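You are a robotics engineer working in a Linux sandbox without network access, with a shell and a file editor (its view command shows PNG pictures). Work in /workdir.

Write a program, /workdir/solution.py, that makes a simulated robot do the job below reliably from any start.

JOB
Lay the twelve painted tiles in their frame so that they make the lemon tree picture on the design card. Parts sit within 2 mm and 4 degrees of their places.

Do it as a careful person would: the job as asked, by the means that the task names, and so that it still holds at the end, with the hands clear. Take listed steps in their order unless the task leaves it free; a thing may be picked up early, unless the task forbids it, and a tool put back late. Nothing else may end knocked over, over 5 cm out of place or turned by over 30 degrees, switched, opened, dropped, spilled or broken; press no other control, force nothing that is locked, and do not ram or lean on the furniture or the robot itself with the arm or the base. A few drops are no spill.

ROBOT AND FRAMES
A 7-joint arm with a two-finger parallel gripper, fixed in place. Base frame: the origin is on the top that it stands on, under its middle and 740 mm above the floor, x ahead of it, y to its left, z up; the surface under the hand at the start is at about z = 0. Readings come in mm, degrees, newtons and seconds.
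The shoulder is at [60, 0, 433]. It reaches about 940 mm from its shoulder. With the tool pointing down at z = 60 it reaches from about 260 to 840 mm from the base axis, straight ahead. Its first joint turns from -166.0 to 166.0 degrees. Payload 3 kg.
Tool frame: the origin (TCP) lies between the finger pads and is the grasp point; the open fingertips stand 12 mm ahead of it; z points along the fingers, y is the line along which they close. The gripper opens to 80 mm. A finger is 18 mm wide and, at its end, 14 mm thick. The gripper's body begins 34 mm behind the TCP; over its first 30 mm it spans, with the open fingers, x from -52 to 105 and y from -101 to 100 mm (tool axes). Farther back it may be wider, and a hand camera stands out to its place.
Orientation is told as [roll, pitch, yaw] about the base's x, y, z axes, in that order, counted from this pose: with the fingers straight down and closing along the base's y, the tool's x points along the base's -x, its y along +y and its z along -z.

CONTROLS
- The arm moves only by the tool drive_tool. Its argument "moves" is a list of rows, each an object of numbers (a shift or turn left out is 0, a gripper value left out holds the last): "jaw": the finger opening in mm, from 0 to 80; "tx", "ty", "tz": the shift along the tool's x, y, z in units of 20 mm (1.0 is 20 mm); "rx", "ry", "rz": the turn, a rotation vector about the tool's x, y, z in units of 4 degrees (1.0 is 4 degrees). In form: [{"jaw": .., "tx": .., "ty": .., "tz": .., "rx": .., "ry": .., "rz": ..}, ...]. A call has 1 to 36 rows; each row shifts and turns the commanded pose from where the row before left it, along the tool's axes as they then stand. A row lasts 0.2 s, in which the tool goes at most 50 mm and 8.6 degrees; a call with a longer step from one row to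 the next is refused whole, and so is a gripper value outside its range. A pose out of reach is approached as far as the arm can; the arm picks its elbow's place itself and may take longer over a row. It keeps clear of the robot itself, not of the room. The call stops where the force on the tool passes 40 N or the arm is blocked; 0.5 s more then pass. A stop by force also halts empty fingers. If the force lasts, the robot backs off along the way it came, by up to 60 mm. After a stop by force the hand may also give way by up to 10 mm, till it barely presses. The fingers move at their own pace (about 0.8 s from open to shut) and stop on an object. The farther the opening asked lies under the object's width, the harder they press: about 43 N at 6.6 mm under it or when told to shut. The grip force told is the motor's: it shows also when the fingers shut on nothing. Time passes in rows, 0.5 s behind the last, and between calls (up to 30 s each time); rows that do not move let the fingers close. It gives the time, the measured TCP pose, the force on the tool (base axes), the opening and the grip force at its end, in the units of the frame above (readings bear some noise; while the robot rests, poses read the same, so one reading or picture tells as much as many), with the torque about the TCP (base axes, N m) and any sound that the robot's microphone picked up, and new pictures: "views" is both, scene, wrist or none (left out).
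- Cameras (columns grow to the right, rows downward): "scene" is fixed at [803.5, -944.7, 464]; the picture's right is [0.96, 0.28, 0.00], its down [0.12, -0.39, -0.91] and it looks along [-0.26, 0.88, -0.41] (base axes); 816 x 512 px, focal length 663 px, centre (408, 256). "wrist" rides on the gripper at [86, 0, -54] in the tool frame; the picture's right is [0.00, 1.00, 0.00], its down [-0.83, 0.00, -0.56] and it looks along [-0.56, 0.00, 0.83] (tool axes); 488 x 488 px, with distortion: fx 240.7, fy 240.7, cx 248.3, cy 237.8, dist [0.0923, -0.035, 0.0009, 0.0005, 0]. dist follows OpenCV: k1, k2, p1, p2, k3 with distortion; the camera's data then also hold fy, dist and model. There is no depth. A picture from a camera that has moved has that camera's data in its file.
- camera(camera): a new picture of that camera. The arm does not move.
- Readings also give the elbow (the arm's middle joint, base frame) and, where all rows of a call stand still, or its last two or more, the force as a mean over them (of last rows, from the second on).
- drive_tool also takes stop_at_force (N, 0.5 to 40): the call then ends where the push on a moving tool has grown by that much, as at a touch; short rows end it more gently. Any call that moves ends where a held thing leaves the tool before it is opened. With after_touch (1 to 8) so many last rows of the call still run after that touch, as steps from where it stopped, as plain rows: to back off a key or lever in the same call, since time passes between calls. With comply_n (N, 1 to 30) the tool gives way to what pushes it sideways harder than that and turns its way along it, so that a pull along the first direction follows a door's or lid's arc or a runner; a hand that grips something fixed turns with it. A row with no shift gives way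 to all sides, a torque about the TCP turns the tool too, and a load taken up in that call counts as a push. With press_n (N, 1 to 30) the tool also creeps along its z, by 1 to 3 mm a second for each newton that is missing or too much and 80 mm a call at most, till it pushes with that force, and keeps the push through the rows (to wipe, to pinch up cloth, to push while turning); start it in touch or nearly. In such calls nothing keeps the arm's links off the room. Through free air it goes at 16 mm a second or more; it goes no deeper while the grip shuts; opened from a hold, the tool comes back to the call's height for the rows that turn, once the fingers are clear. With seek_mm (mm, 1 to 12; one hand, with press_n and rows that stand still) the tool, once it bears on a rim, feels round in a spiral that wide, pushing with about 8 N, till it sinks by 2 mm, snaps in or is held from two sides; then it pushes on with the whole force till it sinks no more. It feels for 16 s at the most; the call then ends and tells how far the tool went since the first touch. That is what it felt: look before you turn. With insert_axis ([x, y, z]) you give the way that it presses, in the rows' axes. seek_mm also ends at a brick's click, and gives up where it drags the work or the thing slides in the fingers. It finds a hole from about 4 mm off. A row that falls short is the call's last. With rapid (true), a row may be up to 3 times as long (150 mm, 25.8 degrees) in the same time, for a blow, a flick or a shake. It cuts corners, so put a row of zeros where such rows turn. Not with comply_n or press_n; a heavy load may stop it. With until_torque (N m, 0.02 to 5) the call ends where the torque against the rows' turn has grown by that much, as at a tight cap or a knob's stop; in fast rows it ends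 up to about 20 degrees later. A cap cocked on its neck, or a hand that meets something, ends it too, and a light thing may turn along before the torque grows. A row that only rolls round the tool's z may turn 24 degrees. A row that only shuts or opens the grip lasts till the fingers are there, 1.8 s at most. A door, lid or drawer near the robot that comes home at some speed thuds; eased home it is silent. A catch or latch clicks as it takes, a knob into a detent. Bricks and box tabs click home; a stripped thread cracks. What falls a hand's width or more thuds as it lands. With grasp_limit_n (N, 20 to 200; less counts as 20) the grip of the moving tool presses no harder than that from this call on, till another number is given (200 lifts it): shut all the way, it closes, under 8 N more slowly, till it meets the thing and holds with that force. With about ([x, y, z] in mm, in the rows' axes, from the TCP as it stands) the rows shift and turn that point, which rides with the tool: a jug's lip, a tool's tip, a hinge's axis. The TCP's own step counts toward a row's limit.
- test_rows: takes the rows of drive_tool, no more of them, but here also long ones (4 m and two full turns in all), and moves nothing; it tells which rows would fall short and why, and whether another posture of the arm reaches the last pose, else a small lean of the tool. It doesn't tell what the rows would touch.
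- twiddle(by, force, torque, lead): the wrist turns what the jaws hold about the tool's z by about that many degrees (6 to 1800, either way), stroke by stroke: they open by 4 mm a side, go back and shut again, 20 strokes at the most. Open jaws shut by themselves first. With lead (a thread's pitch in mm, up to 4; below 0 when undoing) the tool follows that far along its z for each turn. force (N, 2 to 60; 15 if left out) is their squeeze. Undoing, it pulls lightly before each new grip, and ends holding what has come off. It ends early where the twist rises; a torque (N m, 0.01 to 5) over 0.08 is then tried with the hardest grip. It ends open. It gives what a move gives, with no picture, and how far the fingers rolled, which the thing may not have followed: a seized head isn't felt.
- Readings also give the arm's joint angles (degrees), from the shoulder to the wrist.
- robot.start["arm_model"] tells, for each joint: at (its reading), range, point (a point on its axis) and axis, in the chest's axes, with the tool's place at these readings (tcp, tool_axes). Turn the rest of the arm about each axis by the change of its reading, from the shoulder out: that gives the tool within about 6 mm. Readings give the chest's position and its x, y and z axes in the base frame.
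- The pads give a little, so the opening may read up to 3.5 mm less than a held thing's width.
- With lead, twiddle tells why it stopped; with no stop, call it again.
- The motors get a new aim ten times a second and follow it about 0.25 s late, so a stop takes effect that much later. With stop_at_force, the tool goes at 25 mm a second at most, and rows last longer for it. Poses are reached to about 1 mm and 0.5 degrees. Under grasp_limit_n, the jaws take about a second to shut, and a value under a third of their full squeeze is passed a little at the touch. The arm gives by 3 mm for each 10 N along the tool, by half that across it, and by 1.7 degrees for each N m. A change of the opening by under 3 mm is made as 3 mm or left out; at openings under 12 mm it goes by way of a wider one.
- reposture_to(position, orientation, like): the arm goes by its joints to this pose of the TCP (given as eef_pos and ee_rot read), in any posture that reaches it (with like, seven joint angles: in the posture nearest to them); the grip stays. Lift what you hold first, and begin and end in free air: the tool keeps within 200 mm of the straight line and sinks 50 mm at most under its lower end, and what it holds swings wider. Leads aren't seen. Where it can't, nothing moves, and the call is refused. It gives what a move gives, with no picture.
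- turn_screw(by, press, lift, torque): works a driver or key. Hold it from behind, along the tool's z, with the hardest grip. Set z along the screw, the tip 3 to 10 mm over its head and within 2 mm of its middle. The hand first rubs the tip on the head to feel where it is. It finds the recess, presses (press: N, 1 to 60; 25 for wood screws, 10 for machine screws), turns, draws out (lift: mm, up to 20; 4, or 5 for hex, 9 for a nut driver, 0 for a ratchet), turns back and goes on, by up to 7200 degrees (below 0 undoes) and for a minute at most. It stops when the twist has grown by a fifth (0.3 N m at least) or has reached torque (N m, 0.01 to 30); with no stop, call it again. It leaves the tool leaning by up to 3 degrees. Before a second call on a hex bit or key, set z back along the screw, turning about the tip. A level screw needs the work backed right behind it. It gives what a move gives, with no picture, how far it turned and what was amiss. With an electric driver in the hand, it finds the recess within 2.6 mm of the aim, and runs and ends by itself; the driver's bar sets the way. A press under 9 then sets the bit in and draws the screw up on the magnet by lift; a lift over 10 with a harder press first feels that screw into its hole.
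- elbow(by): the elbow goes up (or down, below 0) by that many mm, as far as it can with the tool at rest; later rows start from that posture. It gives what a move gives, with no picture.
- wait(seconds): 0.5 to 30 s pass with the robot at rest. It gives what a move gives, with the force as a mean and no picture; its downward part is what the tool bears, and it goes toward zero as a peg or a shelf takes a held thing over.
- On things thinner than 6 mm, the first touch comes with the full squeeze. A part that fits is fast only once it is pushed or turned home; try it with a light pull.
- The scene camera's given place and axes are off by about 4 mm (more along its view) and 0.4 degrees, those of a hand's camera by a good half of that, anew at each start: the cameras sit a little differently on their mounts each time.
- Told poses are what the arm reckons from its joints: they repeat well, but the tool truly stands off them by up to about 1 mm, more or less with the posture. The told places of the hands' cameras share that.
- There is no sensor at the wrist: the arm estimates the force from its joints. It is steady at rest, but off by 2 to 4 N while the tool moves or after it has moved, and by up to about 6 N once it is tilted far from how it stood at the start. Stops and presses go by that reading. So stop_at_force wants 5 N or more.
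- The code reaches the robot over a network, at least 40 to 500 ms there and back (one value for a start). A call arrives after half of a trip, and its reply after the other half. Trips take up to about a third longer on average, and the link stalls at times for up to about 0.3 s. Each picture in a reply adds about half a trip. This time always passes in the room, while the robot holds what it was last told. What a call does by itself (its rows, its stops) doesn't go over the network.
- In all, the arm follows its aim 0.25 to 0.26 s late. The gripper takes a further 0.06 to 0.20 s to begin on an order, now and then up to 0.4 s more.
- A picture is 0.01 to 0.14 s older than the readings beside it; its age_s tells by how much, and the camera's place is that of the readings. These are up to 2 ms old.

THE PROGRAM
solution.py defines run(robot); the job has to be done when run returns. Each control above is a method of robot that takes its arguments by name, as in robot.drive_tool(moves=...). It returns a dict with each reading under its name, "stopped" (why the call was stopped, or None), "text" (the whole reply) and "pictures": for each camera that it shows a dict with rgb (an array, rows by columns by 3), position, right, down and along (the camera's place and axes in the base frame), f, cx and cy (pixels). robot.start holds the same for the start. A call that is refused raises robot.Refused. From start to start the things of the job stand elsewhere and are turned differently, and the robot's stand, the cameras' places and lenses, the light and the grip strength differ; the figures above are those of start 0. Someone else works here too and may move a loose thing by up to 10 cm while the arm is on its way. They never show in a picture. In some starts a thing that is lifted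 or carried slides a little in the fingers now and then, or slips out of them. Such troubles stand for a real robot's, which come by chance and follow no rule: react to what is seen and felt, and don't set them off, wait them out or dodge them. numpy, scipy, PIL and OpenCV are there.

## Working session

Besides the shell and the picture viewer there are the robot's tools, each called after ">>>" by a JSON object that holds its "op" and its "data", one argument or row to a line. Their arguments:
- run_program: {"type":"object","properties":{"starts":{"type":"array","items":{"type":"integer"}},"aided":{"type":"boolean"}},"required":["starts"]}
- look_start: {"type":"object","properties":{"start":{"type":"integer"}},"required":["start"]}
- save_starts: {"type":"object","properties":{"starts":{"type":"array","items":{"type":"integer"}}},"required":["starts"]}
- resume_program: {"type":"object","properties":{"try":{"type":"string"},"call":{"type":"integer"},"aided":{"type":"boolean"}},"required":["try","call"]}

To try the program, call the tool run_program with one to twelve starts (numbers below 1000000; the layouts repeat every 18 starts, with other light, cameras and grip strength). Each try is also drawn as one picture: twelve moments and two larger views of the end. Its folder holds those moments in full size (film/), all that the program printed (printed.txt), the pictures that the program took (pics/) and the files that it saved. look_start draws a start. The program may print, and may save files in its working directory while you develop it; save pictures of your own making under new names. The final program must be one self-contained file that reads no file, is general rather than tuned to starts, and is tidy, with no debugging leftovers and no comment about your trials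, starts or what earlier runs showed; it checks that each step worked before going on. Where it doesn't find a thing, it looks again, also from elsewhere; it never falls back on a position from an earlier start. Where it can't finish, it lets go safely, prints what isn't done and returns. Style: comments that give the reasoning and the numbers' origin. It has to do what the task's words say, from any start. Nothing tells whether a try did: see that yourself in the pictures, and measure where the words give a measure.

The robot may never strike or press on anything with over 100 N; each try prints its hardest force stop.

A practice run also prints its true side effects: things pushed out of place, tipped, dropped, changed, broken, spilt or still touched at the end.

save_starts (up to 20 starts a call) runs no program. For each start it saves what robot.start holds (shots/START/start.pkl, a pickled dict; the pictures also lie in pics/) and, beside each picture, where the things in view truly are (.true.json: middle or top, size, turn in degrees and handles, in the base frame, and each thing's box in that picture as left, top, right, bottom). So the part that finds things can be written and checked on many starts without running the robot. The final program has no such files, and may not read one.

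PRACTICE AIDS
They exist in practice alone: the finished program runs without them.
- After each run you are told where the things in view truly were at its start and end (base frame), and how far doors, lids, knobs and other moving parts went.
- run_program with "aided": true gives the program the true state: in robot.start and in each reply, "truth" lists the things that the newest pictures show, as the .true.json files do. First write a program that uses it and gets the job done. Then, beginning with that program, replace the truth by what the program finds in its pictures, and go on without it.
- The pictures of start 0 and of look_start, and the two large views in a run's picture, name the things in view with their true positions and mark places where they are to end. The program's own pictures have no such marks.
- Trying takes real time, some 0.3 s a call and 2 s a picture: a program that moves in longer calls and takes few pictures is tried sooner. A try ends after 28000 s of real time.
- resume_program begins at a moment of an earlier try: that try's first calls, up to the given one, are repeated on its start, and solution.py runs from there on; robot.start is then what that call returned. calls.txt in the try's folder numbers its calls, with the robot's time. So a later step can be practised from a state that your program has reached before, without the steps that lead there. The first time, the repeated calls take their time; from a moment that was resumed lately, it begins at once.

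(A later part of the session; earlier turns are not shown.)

>>> {"op": "run_program", "data": {
  "starts": [37,41,44,46]
}}

```text
start 37: the program ran to its end; ended at 969 s after 503 calls; force stops 2, the hardest at 93 N; side effects: none; picture: runs/044_start37/film.png
truly, at the start (base frame, mm): tile frame middle [348.0, -305.0, 10.0], turned 4.0 degrees; painted tile middle [546.0, -278.0, 6.0], turned -12.0 degrees; painted tile middle [325.0, -605.0, 6.0], turned -112.0 degrees; painted tile middle [722.0, -369.0, 6.0], turned -177.0 degrees; painted tile middle [6.0, -312.0, 6.0], turned 162.0 degrees; painted tile middle [643.0, -475.0, 6.0], turned -19.0 degrees; painted tile middle [594.0, -159.0, 6.0], turned 99.0 degrees; painted tile middle [375.0, -522.0, 6.0], turned -82.0 degrees; painted tile middle [84.0, -176.0, 6.0], turned 29.0 degrees; painted tile middle [706.0, -144.0, 7.0], turned 48.0 degrees; painted tile middle [141.0, -298.0, 7.0], turned 32.0 degrees; painted tile middle [513.0, -518.0, 7.0], turned -86.0 degrees; painted tile middle [-2.0, -401.0, 7.0], turned -77.0 degrees; design card middle [342.0, -48.0, 133.0], turned 4.0 degrees
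truly, at the end (base frame, mm): tile frame middle [348.0, -305.0, 10.0], turned 5.0 degrees; painted tile middle [256.0, -254.0, 18.0], turned 5.0 degrees; painted tile middle [315.0, -250.0, 18.0], turned 5.0 degrees; painted tile middle [373.0, -245.0, 18.0], turned 4.0 degrees; painted tile middle [430.0, -240.0, 18.0], turned 4.0 degrees; painted tile middle [261.0, -312.0, 18.0], turned 5.0 degrees; painted tile middle [319.0, -307.0, 18.0], turned 5.0 degrees; painted tile middle [377.0, -303.0, 18.0], turned 5.0 degrees; painted tile middle [434.0, -298.0, 18.0], turned 5.0 degrees; painted tile middle [266.0, -370.0, 19.0], turned 5.0 degrees; painted tile middle [324.0, -365.0, 19.0], turned 5.0 degrees; painted tile middle [382.0, -361.0, 19.0], turned 5.0 degrees; painted tile middle [439.0, -356.0, 19.0], turned 5.0 degrees; design card middle [342.0, -48.0, 133.0], turned 4.0 degrees
Done: all twelve tiles lie in the frame as on the card.

start 41: the program ran to its end; ended at 739 s after 447 calls; force stops 0; side effects: none; picture: runs/044_start41/film.png
truly, at the start (base frame, mm): tile frame middle [527.0, -98.0, 10.0], turned -48.0 degrees; painted tile middle [778.0, -378.0, 6.0], turned -178.0 degrees; painted tile middle [291.0, -197.0, 6.0], turned -104.0 degrees; painted tile middle [803.0, -215.0, 6.0], turned 105.0 degrees; painted tile middle [309.0, 268.0, 6.0], turned 38.0 degrees; painted tile middle [621.0, -496.0, 6.0], turned -46.0 degrees; painted tile middle [691.0, -245.0, 6.0], turned 164.0 degrees; painted tile middle [376.0, 18.0, 6.0], turned 48.0 degrees; painted tile middle [465.0, 204.0, 6.0], turned -46.0 degrees; painted tile middle [580.0, -368.0, 7.0], turned -90.0 degrees; painted tile middle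 [411.0, 144.0, 7.0], turned -150.0 degrees; painted tile middle [438.0, -315.0, 7.0], turned 127.0 degrees; painted tile middle [267.0, 2.0, 7.0], turned -44.0 degrees; design card middle [705.0, 104.0, 133.0], turned -52.0 degrees
truly, at the end (base frame, mm): tile frame middle [527.0, -98.0, 10.0], turned -48.0 degrees; painted tile middle [513.0, 6.0, 18.0], turned -48.0 degrees; painted tile middle [551.0, -38.0, 18.0], turned -48.0 degrees; painted tile middle [589.0, -81.0, 18.0], turned -49.0 degrees; painted tile middle [627.0, -124.0, 18.0], turned -48.0 degrees; painted tile middle [469.0, -33.0, 18.0], turned -48.0 degrees; painted tile middle [507.0, -76.0, 18.0], turned -48.0 degrees; painted tile middle [546.0, -119.0, 18.0], turned -48.0 degrees; painted tile middle [584.0, -162.0, 18.0], turned -48.0 degrees; painted tile middle [425.0, -71.0, 19.0], turned -48.0 degrees; painted tile middle [464.0, -115.0, 19.0], turned -49.0 degrees; painted tile middle [502.0, -157.0, 19.0], turned -49.0 degrees; painted tile middle [541.0, -201.0, 19.0], turned -49.0 degrees; design card middle [705.0, 104.0, 133.0], turned -52.0 degrees
Done: all twelve tiles lie in the frame as on the card.

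start 44: the program ran to its end; ended at 844 s after 494 calls; force stops 1, the hardest at 40 N; side effects: none; picture: runs/044_start44/film.png
truly, at the start (base frame, mm): tile frame middle [360.0, 297.0, 10.0], turned -12.0 degrees; painted tile middle [420.0, 70.0, 6.0], turned -98.0 degrees; painted tile middle [188.0, 106.0, 6.0], turned 87.0 degrees; painted tile middle [561.0, 136.0, 6.0], turned 93.0 degrees; painted tile middle [147.0, 262.0, 6.0], turned -175.0 degrees; painted tile middle [704.0, 393.0, 6.0], turned -134.0 degrees; painted tile middle [682.0, 291.0, 6.0], turned 107.0 degrees; painted tile middle [-28.0, 380.0, 6.0], turned -27.0 degrees; painted tile middle [674.0, 204.0, 7.0], turned -115.0 degrees; painted tile middle [147.0, 377.0, 7.0], turned -68.0 degrees; painted tile middle [586.0, 368.0, 7.0], turned -86.0 degrees; painted tile middle [51.0, 264.0, 7.0], turned 19.0 degrees; design card middle [331.0, 557.0, 133.0], turned 3.0 degrees
truly, at the end (base frame, mm): tile frame middle [360.0, 297.0, 10.0], turned -12.0 degrees; painted tile middle [288.0, 372.0, 18.0], turned -12.0 degrees; painted tile middle [344.0, 360.0, 18.0], turned -12.0 degrees; painted tile middle [401.0, 347.0, 18.0], turned -13.0 degrees; painted tile middle [457.0, 335.0, 18.0], turned -12.0 degrees; painted tile middle [276.0, 316.0, 18.0], turned -12.0 degrees; painted tile middle [332.0, 303.0, 18.0], turned -12.0 degrees; painted tile middle [388.0, 290.0, 18.0], turned -12.0 degrees; painted tile middle [445.0, 278.0, 18.0], turned -12.0 degrees; painted tile middle [263.0, 259.0, 19.0], turned -13.0 degrees; painted tile middle [320.0, 246.0, 19.0], turned -12.0 degrees; painted tile middle [376.0, 234.0, 19.0], turned -13.0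 degrees; painted tile middle [432.0, 221.0, 19.0], turned -12.0 degrees; design card middle [332.0, 557.0, 133.0], turned 3.0 degrees
Looking again: a move was stopped.
Looking again: a move was stopped.
Done: all twelve tiles lie in the frame as on the card.

start 46: the program ran to its end; ended at 1163 s after 623 calls; force stops 2, the hardest at 40 N; side effects: none; picture: runs/044_start46/film.png
truly, at the start (base frame, mm): tile frame middle [537.0, -155.0, 10.0], turned -45.0 degrees; painted tile middle [829.0, -225.0, 6.0], turned 42.0 degrees; painted tile middle [265.0, 6.0, 6.0], turned -21.0 degrees; painted tile middle [733.0, -468.0, 6.0], turned 51.0 degrees; painted tile middle [374.0, -243.0, 6.0], turned 128.0 degrees; painted tile middle [722.0, -248.0, 6.0], turned -162.0 degrees; painted tile middle [433.0, -365.0, 6.0], turned 155.0 degrees; painted tile middle [316.0, -80.0, 6.0], turned -153.0 degrees; painted tile middle [320.0, 124.0, 6.0], turned 49.0 degrees; painted tile middle [666.0, -405.0, 7.0], turned 147.0 degrees; painted tile middle [474.0, 69.0, 7.0], turned 18.0 degrees; painted tile middle [763.0, -341.0, 7.0], turned -100.0 degrees; painted tile middle [398.0, -13.0, 7.0], turned -59.0 degrees; design card middle [723.0, 38.0, 133.0], turned -47.0 degrees
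truly, at the end (base frame, mm): tile frame middle [537.0, -155.0, 10.0], turned -45.0 degrees; painted tile middle [517.0, -53.0, 18.0], turned -45.0 degrees; painted tile middle [558.0, -93.0, 18.0], turned -45.0 degrees; painted tile middle [599.0, -135.0, 18.0], turned -45.0 degrees; painted tile middle [640.0, -176.0, 18.0], turned -45.0 degrees; painted tile middle [476.0, -94.0, 18.0], turned -44.0 degrees; painted tile middle [517.0, -135.0, 18.0], turned -45.0 degrees; painted tile middle [558.0, -176.0, 18.0], turned -45.0 degrees; painted tile middle [599.0, -217.0, 18.0], turned -45.0 degrees; painted tile middle [435.0, -135.0, 19.0], turned -45.0 degrees; painted tile middle [476.0, -176.0, 19.0], turned -45.0 degrees; painted tile middle [517.0, -217.0, 19.0], turned -45.0 degrees; painted tile middle [558.0, -258.0, 19.0], turned -45.0 degrees; design card middle [723.0, 38.0, 133.0], turned -47.0 degrees
Looking again: tile 12 did not come up.
Looking again: a move was stopped.
Looking again: a move was stopped.
Looking again: tile 9 did not come up.
Looking again: the fingers did not come down on tile 9.
Looking again: a move was stopped.
Done: all twelve tiles lie in the frame as on the card.
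```

```bash
cd /workdir && grep -n -B10 -A5 STOP runs/044_start37/log.txt | head -150
```

```text
80-    [262s] look 20 at [ 375.6 -302.2   74.4    0.     0.     4.5] q [-55  32   6 142 -30   6 -26]
81-  [262s] locate [6] [ 376.7 -302.1   25.     0.3    0.4    4.2] ('SEAT', array([ 0.1, -0.4,  0.4,  0.2,  0.5,  0. ]))
82-  [262s] nudge_one [] False 
83-  [262s] nudge_one [] False 
84-    [266s] look 21 at [ 542.6 -276.5   60.5   -0.2    0.1  -12.7] q [-39  43   7 120 -17  18  -5]
85-  [266s] locate [0] [ 545.9 -277.7   12.2   -0.5    0.5  347.7] 
86-  [270s] feel [] False ('take', 'off', array([-0.3, -0.5,  0.3, -0.2,  0. ,  0.1]), 'held', None)
87-  [274s] take [0] True (53.2, array([0. , 0. , 3.3, 0. , 0. , 0. ]))
88-    [278s] look 22 at [ 306.5 -249.7   60.5   -0.1   -0.1    4. ] q [-44  32  -8 155 -32  -8 -23]
89-  [278s] find_frame [] True [ 347.5 -304.6   18.3    0.    -0.1    4.2]
90:    STOP stopped in row 13: the force on the tool passed its limit at 93 N (the read [ 255.9 -254.    32.3    0.1   -0.1    4.4] [0.5, 0.5, 0.0]
91-  [284s] feel [] True ('put_in', 'off', array([ 0.2, -0.7,  5.8,  0.1, -0.1,  0.2]), 'held', array([  0.8,   0.1,  -3.8,   0. ,   0. , 360. ]))
92-    [288s] look 23 at [ 256.2 -254.4   76.9    0.1   -0.1    4.4] q [-48  28 -12 160 -36 -10 -28]
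93-  [288s] locate [0] [ 256.5 -254.1   24.2    0.3    0.7    4.5] ('SEAT', array([-0. , -1. , -0.7,  0.2,  0.7,  0.3]))
94-  [288s] nudge_one [] False 
95-  [288s] nudge_one [] False 
--
127-    [375s] look 29 at [ 381.4 -360.6   76.4    0.    -0.1   94.4] q [ -57   35    6  135  -18   11 -130]
128-  [375s] locate [10] [ 380.9 -359.6   24.8   -0.5    0.5    4.8] ('SEAT', array([ 0.2,  0.8,  0.2, -0.6,  0.4,  0.3]))
129-  [375s] nudge_one [] False 
130-  [375s] nudge_one [] False 
131-    [381s] look 30 at [ 594.2 -155.3   59.7    0.     0.    99.5] q [ -25   43    7  120  -15   18 -105]
132-  [381s] locate [5] [ 593.1 -158.8   12.6   -1.2    0.4   98.9] 
133-  [385s] feel [] False ('take', 'off', array([-0.6,  0.1, -0.4,  0. ,  0. ,  0.1]), 'held', None)
134-  [389s] take [5] True (53.2, array([0. , 0. , 3.3, 0. , 0. , 0. ]))
135-    [394s] look 31 at [ 368.  -303.    60.8    0.2    0.3    4.8] q [-39  34  -2 143  18   4 -63]
136-  [394s] find_frame [] True [ 347.  -304.8   18.1    0.1   -0.     4.4]
137:    STOP stopped in row 12: the force on the tool passed its limit at 40 N (the read [ 318.3 -306.3   30.    -0.2    0.     4.3] [-0.3, 0.0, 0.1]
138-  [399s] feel [] True ('put_in', 'off', array([ 0.4,  0.8,  4.4, -0.2,  0. , -0.1]), 'held', array([ 0.2,  0.1, -2.9,  0. ,  0. ,  0. ]))
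139-    [403s] look 32 at [ 318.3 -306.7   74.6   -0.2    0.     4.3] q [-46  30   0 150  16   0 -66]
140-  [403s] locate [5] [ 318.5 -306.7   24.5    0.9    0.1    4.6] ('SEAT', array([ 0.4,  0.3, -0.2,  0.7,  0.1,  0.1]))
141-  [403s] nudge_one [] False 
142-  [403s] nudge_one [] False 
```

```bash
cd /workdir && wc -l src/*.py && cat src/c_arm.py
```

```text
   176 src/a_head.py
   534 src/b_vision.py
   335 src/c_arm.py
   268 src/d_plan.py
   565 src/e_job.py
   112 src/z_debug.py
  1990 total
# ---------------------------------------------------------------------------------------------
# Reach and room
# ---------------------------------------------------------------------------------------------

# From the arm's model: shoulder to elbow, elbow to wrist, and the wrist's place relative to the
# TCP. The forearm's joint axis lies 12 degrees off the line from the elbow to the wrist.
UPPER_ARM, FOREARM, FOREARM_KINK = 326.6, 392.8, 12.1
WRIST_BACK, WRIST_ASIDE = 207.0, 88.0


def unit(vectors):
    return vectors / np.linalg.norm(vectors, axis=-1, keepdims=True)


def arm_shape(poses):
    """Wrist, elbow and slack of the arm in its plain elbow-up posture, for many hand poses.

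    The slack is how far (mm or degrees) the tightest limit is away, below 0 out of reach.
    """
    frames = axes(poses)
    back = frames[:, :, 2]
    span = poses[:, :3] - SHOULDER
    outward = unit(span - (span * back).sum(1, keepdims=True) * back)
    wrist = poses[:, :3] + WRIST_BACK * back - WRIST_ASIDE * outward
    stretch = np.linalg.norm(wrist - SHOULDER, axis=1)
    line = unit(wrist - SHOULDER)
    above = unit(UP - line[:, 2:] * line)
    part = np.clip((stretch ** 2 + UPPER_ARM ** 2 - FOREARM ** 2) / (2 * stretch), -UPPER_ARM, UPPER_ARM)
    elbow = SHOULDER + part[:, None] * line + np.sqrt(UPPER_ARM ** 2 - part ** 2)[:, None] * above
    forearm = wrist - elbow
    joint6 = np.degrees(np.arctan2((forearm * outward).sum(1), -(forearm * back).sum(1))) - FOREARM_KINK
    joint7 = np.degrees(np.arctan2((outward * frames[:, :, 1]).sum(1), (outward * frames[:, :, 0]).sum(1)))
    nominal = bearing(poses) - poses[:, 5]      # yaw counts whole turns, as joint 7 does
    joint7 = nominal + wrap(joint7 - nominal)
    # The joints' ranges, less a reserve: the arm bends its elbow sideways as it sees fit.
    slack = np.min([708.0 - stretch, stretch - 222.0, joint6 + 26.0, joint7 + 198.0, 108.0 - joint7,
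                    155.0 - np.abs(bearing(poses))], 0)
    return wrist, elbow, slack


def unwound(poses):
    """The same poses, with that number of whole turns in their yaw which joint 7 can follow."""
    poses = np.array(poses, float)
    middle = bearing(poses) + 45.0
    poses[..., 5] = middle + wrap(poses[..., 5] - middle)
    return poses


def shell(low, high, spacing):
    """Points all over the surface of a box."""
    lines = [np.linspace(a, b, int(np.ceil((b - a) / spacing)) + 1) for a, b in zip(low, high)]
    points = np.array(list(itertools.product(*lines)))
    return points[np.any(np.isclose(points, low) | np.isclose(points, high), 1)]


# The hand behind the fingers, from the robot's description and from side views of it.
HAND = np.concatenate([
    shell((-24, -101, 34), (24, 101, 62), 24),          # body, which widens towards the wrist
    shell((-32, -104, 62), (32, 104, 100), 32),
    shell((-38, -110, 100), (38, 110, 142), 42),        # grip buttons and cable
    shell((30, -18, 40), (52, 18, 82), 22),             # box on the side away from the camera
    shell((-116, -15, 62), (-78, 15, 90), 30),          # camera
    shell((-105, -15, 47), (-84, 15, 62), 30),
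    shell((-78, -6, 74), (-32, 6, 100), 26),            # its bracket
])
TILE_POINTS = shell((-TILE / 2, -TILE / 2, -TILE_THICK), (TILE / 2, TILE / 2, 0.0), 13.5)


def hand_points(jaw, held=None):
    """Points all over the hand, and over the tile that it holds at the pose held."""
    half = jaw / 2
    finger = np.r_[shell((-9, half, -TIP), (9, half + 14, 10), 11), shell((-11, half, 22), (11, half + 27, 34), 27)]
    return np.concatenate([HAND, finger, finger * (1, -1, 1)] + ([] if held is None else [to_base(held, TILE_POINTS)]))


class Solid:
    """A convex obstacle: the points with normals . p <= limits in the axes of its pose."""

    def __init__(self, pose, low, high, cuts=()):
        normals = np.r_[np.eye(3), -np.eye(3), np.reshape([normal for normal, _ in cuts], (-1, 3))]
        self.normals = normals @ axes(pose).T
        self.limits = np.r_[high, np.negative(low), [limit for _, limit in cuts]] + self.normals @ pose[:3]
        self.corners = to_base(pose, corners(low, high))
        self.low, self.high = self.corners.min(0), self.corners.max(0)

    def distance(self, points):
        """Never more than the true distance of the points, and below 0 inside."""
        return (points @ self.normals.T - self.limits).max(-1)


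def card_solid(card):
    # Seen from the side, card and prop make a wedge. The picture's middle lies 72 mm behind its
    # front edge. 8 mm all round allow for the error of the card's pose.
    facing = (0.0, -np.sin(np.radians(CARD_LEAN)), np.cos(np.radians(CARD_LEAN)))
    return Solid(level(*card[:3], card[5]), (-CARD_WIDTH / 2 - 8, -80.0, -card[2] - 50),
                 (CARD_WIDTH / 2 + 8, CARD_DEPTH - 60.0, CARD_HEIGHT + 8 - card[2]), [(facing, 8.0)])


def tile_solid(tile):
    half = TILE / 2 + 2.0
    return Solid(tile, (-half, -half, -50.0), (half, half, 0.7))


def frame_solid(frame):
    x, y = np.divide(FRAME, 2) + 2.0
    return Solid(level(*frame[:2], 0.0, frame[5]), (-x, -y, -50.0), (x, y, RIM_Z))


# The robot's own stand, triangulated from the scene camera, with 4 mm added: a plate that juts
# out over the table, the drum under it, and the arm's foot on it.
ORIGIN = np.zeros(6)
PLATE = Solid(ORIGIN, (-204.0, -133.0, 66.0), (144.0, 224.0, 106.0))
STAND = [PLATE,
         Solid(ORIGIN, (-125, -125, -50), (125, 125, 70), [(heading(a), 125.0) for a in range(45, 360, 90)]),
         Solid(level(*SHOULDER, 0.0), (-150, -80, -340), (72, 80, 60),
               [(heading(a), 76.0) for a in (-60, -30, 30, 60)])]


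class Walls(Solid):
    """Stands for the room's walls: all that is over 170 mm outside the hull of some points.

    A wall may stand 75 mm behind the table's end (triangulated), and things lie 140 mm or more
    in from that end. That leaves 45 mm in reserve.
    """

    def __init__(self, points):
        normals = heading(np.arange(0.0, 360.0, 15.0))
        limits = (np.array(points) @ normals[:, :2].T).max(0) + 170.0
        super().__init__(ORIGIN, (-3000,) * 3, (3000,) * 3, list(zip(normals, limits)))

    def distance(self, points):
        return -super().distance(points)


def room(points, solids):
    """The least distance of a set of points, or of each of many sets, from the solids."""
    least = np.full(points.shape[:-2], 100.0)
    low, high = points.min(-2), points.max(-2)
    for solid in solids:
        near = np.all((low < solid.high + 40.0) & (high > solid.low - 40.0), -1)
        least[near] = np.minimum(least[near], solid.distance(points[near]).min(-1))
    return least


def clearance(poses, points, solids):
    """For each hand pose, the least distance of the hand's points and the arm from the solids."""
    frames = axes(poses)
    hand = poses[:, None, :3] + points @ frames.transpose(0, 2, 1)
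    least = np.minimum(room(hand, solids), hand[..., 2].min(1))     # the table is at z = 0
    # Balls along the last links and the forearm, whose shell bulges to one side near the wrist.
    wrist, elbow, _ = arm_shape(poses)
    balls = np.stack([poses[:, :3] + back * frames[:, :, 2] for back in (145.0, 190.0, 235.0)]
                     + [wrist + share * (elbow - wrist) for share in np.linspace(0.0, 1.0, 6)], 1)
    for solid in solids:
        # The arm keeps its links clear of the stand by itself; elsewhere allow for its elbow swing.
        radii = [48] + [52] * 8 if solid in STAND else [48, 55, 55, 85, 105, 105, 90, 90, 65]
        least = np.minimum(least, (solid.distance(balls) - radii).min(1))
    return least


def possible(poses, points, solids, reserve=0.5):
    """Which of the hand poses are within reach and clear of the solids, both with a reserve."""
    poses = unwound(poses)
    good = arm_shape(poses)[2] >= reserve
    if good.any():
        good[good] = clearance(poses[good], points, solids) >= reserve
    return good


def between(start, goal, stride, swing):
    """Poses from just after start to goal, at most stride mm and swing degrees apart."""
    # The lean is blended in the base's axes, so that it does not swing round with the yaw.
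    a, b = (np.r_[pose[:3], (Rotation.from_matrix(axes(pose)) * spin(-pose[5] * UP)).as_rotvec(degrees=True), pose[5]]
            for pose in (start, goal))
    turn = np.linalg.norm(b[3:] - a[3:])
    count = max(1, int(np.ceil(max(np.linalg.norm(b[:3] - a[:3]) / stride, turn / swing))))
    blend = a + np.linspace(0.0, 1.0, count + 1)[1:, None] * (b - a)
    return leaning(blend[:, :3], blend[:, 3:6], blend[:, 6])


def effort(start, goal):
    """A move's length, with a degree of turn counted as the 2 mm that it moves the hand's ends."""
    return float(np.hypot(np.linalg.norm(goal[:3] - start[:3]), 2.0 * np.linalg.norm(goal[3:] - start[3:])))


def find_route(start, goal, points, solids):
    """Waypoints from start to goal that keep within reach and off the solids, or None.

    A route is straight, or else it first draws away and last comes in without turning.
    """
    ends = np.array([start, goal])
    end_room, end_slack = clearance(ends, points, solids), arm_shape(ends)[2]
    if end_room[1] < -3.0:
        return None
    checked = {}

    def passable(a, b, wanted):
        key = (a.tobytes(), b.tobytes())
        if key not in checked:
            poses = between(a, b, 15.0, 6.0)
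            # Near an end that is tight in itself, ask only that the way gets no tighter.
            away = np.array([[effort(pose, end) for end in ends] for pose in poses])
            slack = arm_shape(poses)[2] - np.minimum(0.0, (end_slack - 3.0 + 0.05 * away).min(1))
            checked[key] = slack.min() >= 0 and (clearance(poses, points, solids),
                                                 (end_room - 1.0 + 0.1 * away).min(1))
        return checked[key] and np.all(checked[key][0] >= np.minimum(wanted, checked[key][1]))

    def stops(pose):
        aside = [np.zeros(3)] + [far * heading(a) for far in (70.0, 170.0) for a in range(0, 360, 45)]
        heights = {max(pose[2], z) for z in (0.0, min(max(start[2], goal[2]), 150.0), CARD_HEIGHT + 75.0)}
        return [shifted(pose, step + UP * (z - pose[2])) for z in sorted(heights) for step in aside]

    def cost(route):
        # Height counts double: what slips from the fingers should not fall far.
        return sum(effort(a, b) + abs(a[2] - b[2]) for a, b in zip([start] + route, route))

    routes = sorted(([a, b, goal] for a in stops(start) for b in stops(goal)), key=lambda r: round(cost(r)))
    for wanted in (14.0, 3.0):
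        for a, b, _ in [[start, goal, goal]] + routes:
            if passable(start, a, wanted) and passable(b, goal, wanted) and passable(a, b, wanted):
                return [b for a, b in zip([start, a, b], [a, b, goal]) if effort(a, b) > 0] or [goal]
    return None


# ---------------------------------------------------------------------------------------------
# The robot
# ---------------------------------------------------------------------------------------------

class Arm:
    """Moves by absolute poses, on a robot that takes only steps from its commanded pose."""

    def __init__(self, robot):
        self.robot = robot
        self.pose = np.zeros(6)
        self.take(robot.start)
        self.pose[5] += 360.0 * np.round((bearing(self.pose) - self.joints[6] - self.pose[5]) / 360.0)
        self.aim = self.pose.copy()
        self.mount = relative(self.pose, told_place(robot.start["pictures"]["wrist"]))

    def take(self, reply):
        roll, pitch, yaw = reply["ee_rot"]
        self.pose = np.array([*reply["eef_pos"], roll, pitch, self.pose[5] + wrap(yaw - self.pose[5])])
        self.joints = reply["joint angles"]
        self.jaw = reply["gripper_width"]

    def rows(self, poses):
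        rows = []
        for a, b in zip([self.aim, *poses], poses):
            tool = axes(a) @ TOOL_AXES
            shift = tool.T @ (b[:3] - a[:3]) / 20.0
            turn = Rotation.from_matrix(tool.T @ axes(b) @ TOOL_AXES).as_rotvec(degrees=True) / 4.0
            rows.append(dict(zip(("tx", "ty", "tz", "rx", "ry", "rz"), map(float, (*shift, *turn)))))
        return rows

    def drive(self, poses, jaw=None, **options):
        """Go through the poses, one row each. Tells whether the hand got to the last one."""
        for first in range(0, len(poses), 36):
            part = poses[first:first + 36]
            rows = self.rows(part)
            if jaw is not None:
                rows[0]["jaw"] = float(jaw)
            reply = self.robot.drive_tool(moves=rows, **options)
            self.pose = part[-1]    # so that the yaw is read with the right number of whole turns
            self.take(reply)
            error = self.pose - part[-1]
            if reply["stopped"] or np.abs(error).max() > 4.0:
                self.aim = self.pose.copy()
                return False
            # The hand lands about 0.3 mm from the commanded pose, at random, so a reading tells
            # only part of where that is. After a long move, the reading is the better guess.
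            self.aim = part[-1] + error * (0.35 if effort(self.aim, part[-1]) < 60.0 else 0.7)
        return True

    def move(self, waypoints, stride=40.0, jaw=None, **options):
        """Go along straight pieces, each with a gentle start and end."""
        poses = []
        for a, b in zip([self.aim, *waypoints], waypoints):
            piece = between(a, b, stride, 7.5 * min(1.0, stride / 30.0 + 0.2))
            if len(piece) > 2:
                first, last = piece[0] - a, piece[-1] - piece[-2]
                piece = np.r_[[a + 0.35 * first], piece[:-1], [b - 0.35 * last], [b]]
            poses.extend(piece)
        return self.drive(poses, jaw, **options)

    def feel(self, goal, expected=0.0, stride=2.0):
        """Go slowly down to goal and stop at a touch. Tells whether there was one.

        The force reading drifts by nearly as much as a touch takes. So a stop more than
        expected mm over the goal counts only if the hand stops there again.
        """
        for _ in range(2):
            if self.drive(between(self.aim, goal, stride, 2.0), stop_at_force=6.0):
                return False
            if self.pose[2] < goal[2] + expected:
                break
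        return True

    def wipe(self, shift):
        """Press straight down on what the hand touches, draw it along by shift and rise again."""
        # The force reading is off by up to 6 N, and the first rows stand still while it builds up.
        poses = [self.aim] * 4 + list(between(self.aim, shifted(self.aim, shift), 8.0, 1.0))
        self.drive(poses, press_n=9.0, insert_axis=list(map(float, -UP @ axes(self.aim) @ TOOL_AXES)))
        self.move([raised(self.aim, HOVER + 5.0)], 15.0)
        self.aim = self.pose.copy()     # pressing has taken the commanded pose some mm further down

    def unwind(self):
        """Take the plain posture, elbow up and forearm unturned, with the hand where it is."""
        turn = bearing(self.pose)
        like = [turn, self.joints[1], 0.0, self.joints[3], 0.0, 45.0, turn - self.pose[5]]
        try:
            self.take(self.robot.reposture_to(position=self.pose[:3].tolist(), like=list(map(float, like)),
                                              orientation=wrap(self.pose[3:]).tolist()))
        except self.robot.Refused:  # nothing has moved, and the arm can go on as it is
            return
        self.aim = self.pose.copy()

    def set_jaw(self, opening):
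        self.take(self.robot.drive_tool(moves=[{"jaw": float(opening)}]))

    def can_follow(self, waypoints):
        """Whether the robot itself finds the way within its reach and clear of its own body."""
        poses = np.concatenate([between(a, b, 400.0, 25.0) for a, b in zip([self.aim, *waypoints], waypoints)])
        return len(poses) > 36 or "fall short" not in self.robot.test_rows(moves=self.rows(poses))["text"]

    def look(self):
        # The picture comes with readings of the hand at rest. The camera is placed by those: its
        # own told place stands about 1 mm off them, by an amount that changes with the posture.
        reply = self.robot.drive_tool(moves=[{"tz": 0.0}], views="wrist")
        self.take(reply)
        return View(reply["pictures"]["wrist"], self.pose, self.mount, self.jaw)

    def look_over(self):
        return View(self.robot.camera(camera="scene")["pictures"]["scene"])
```

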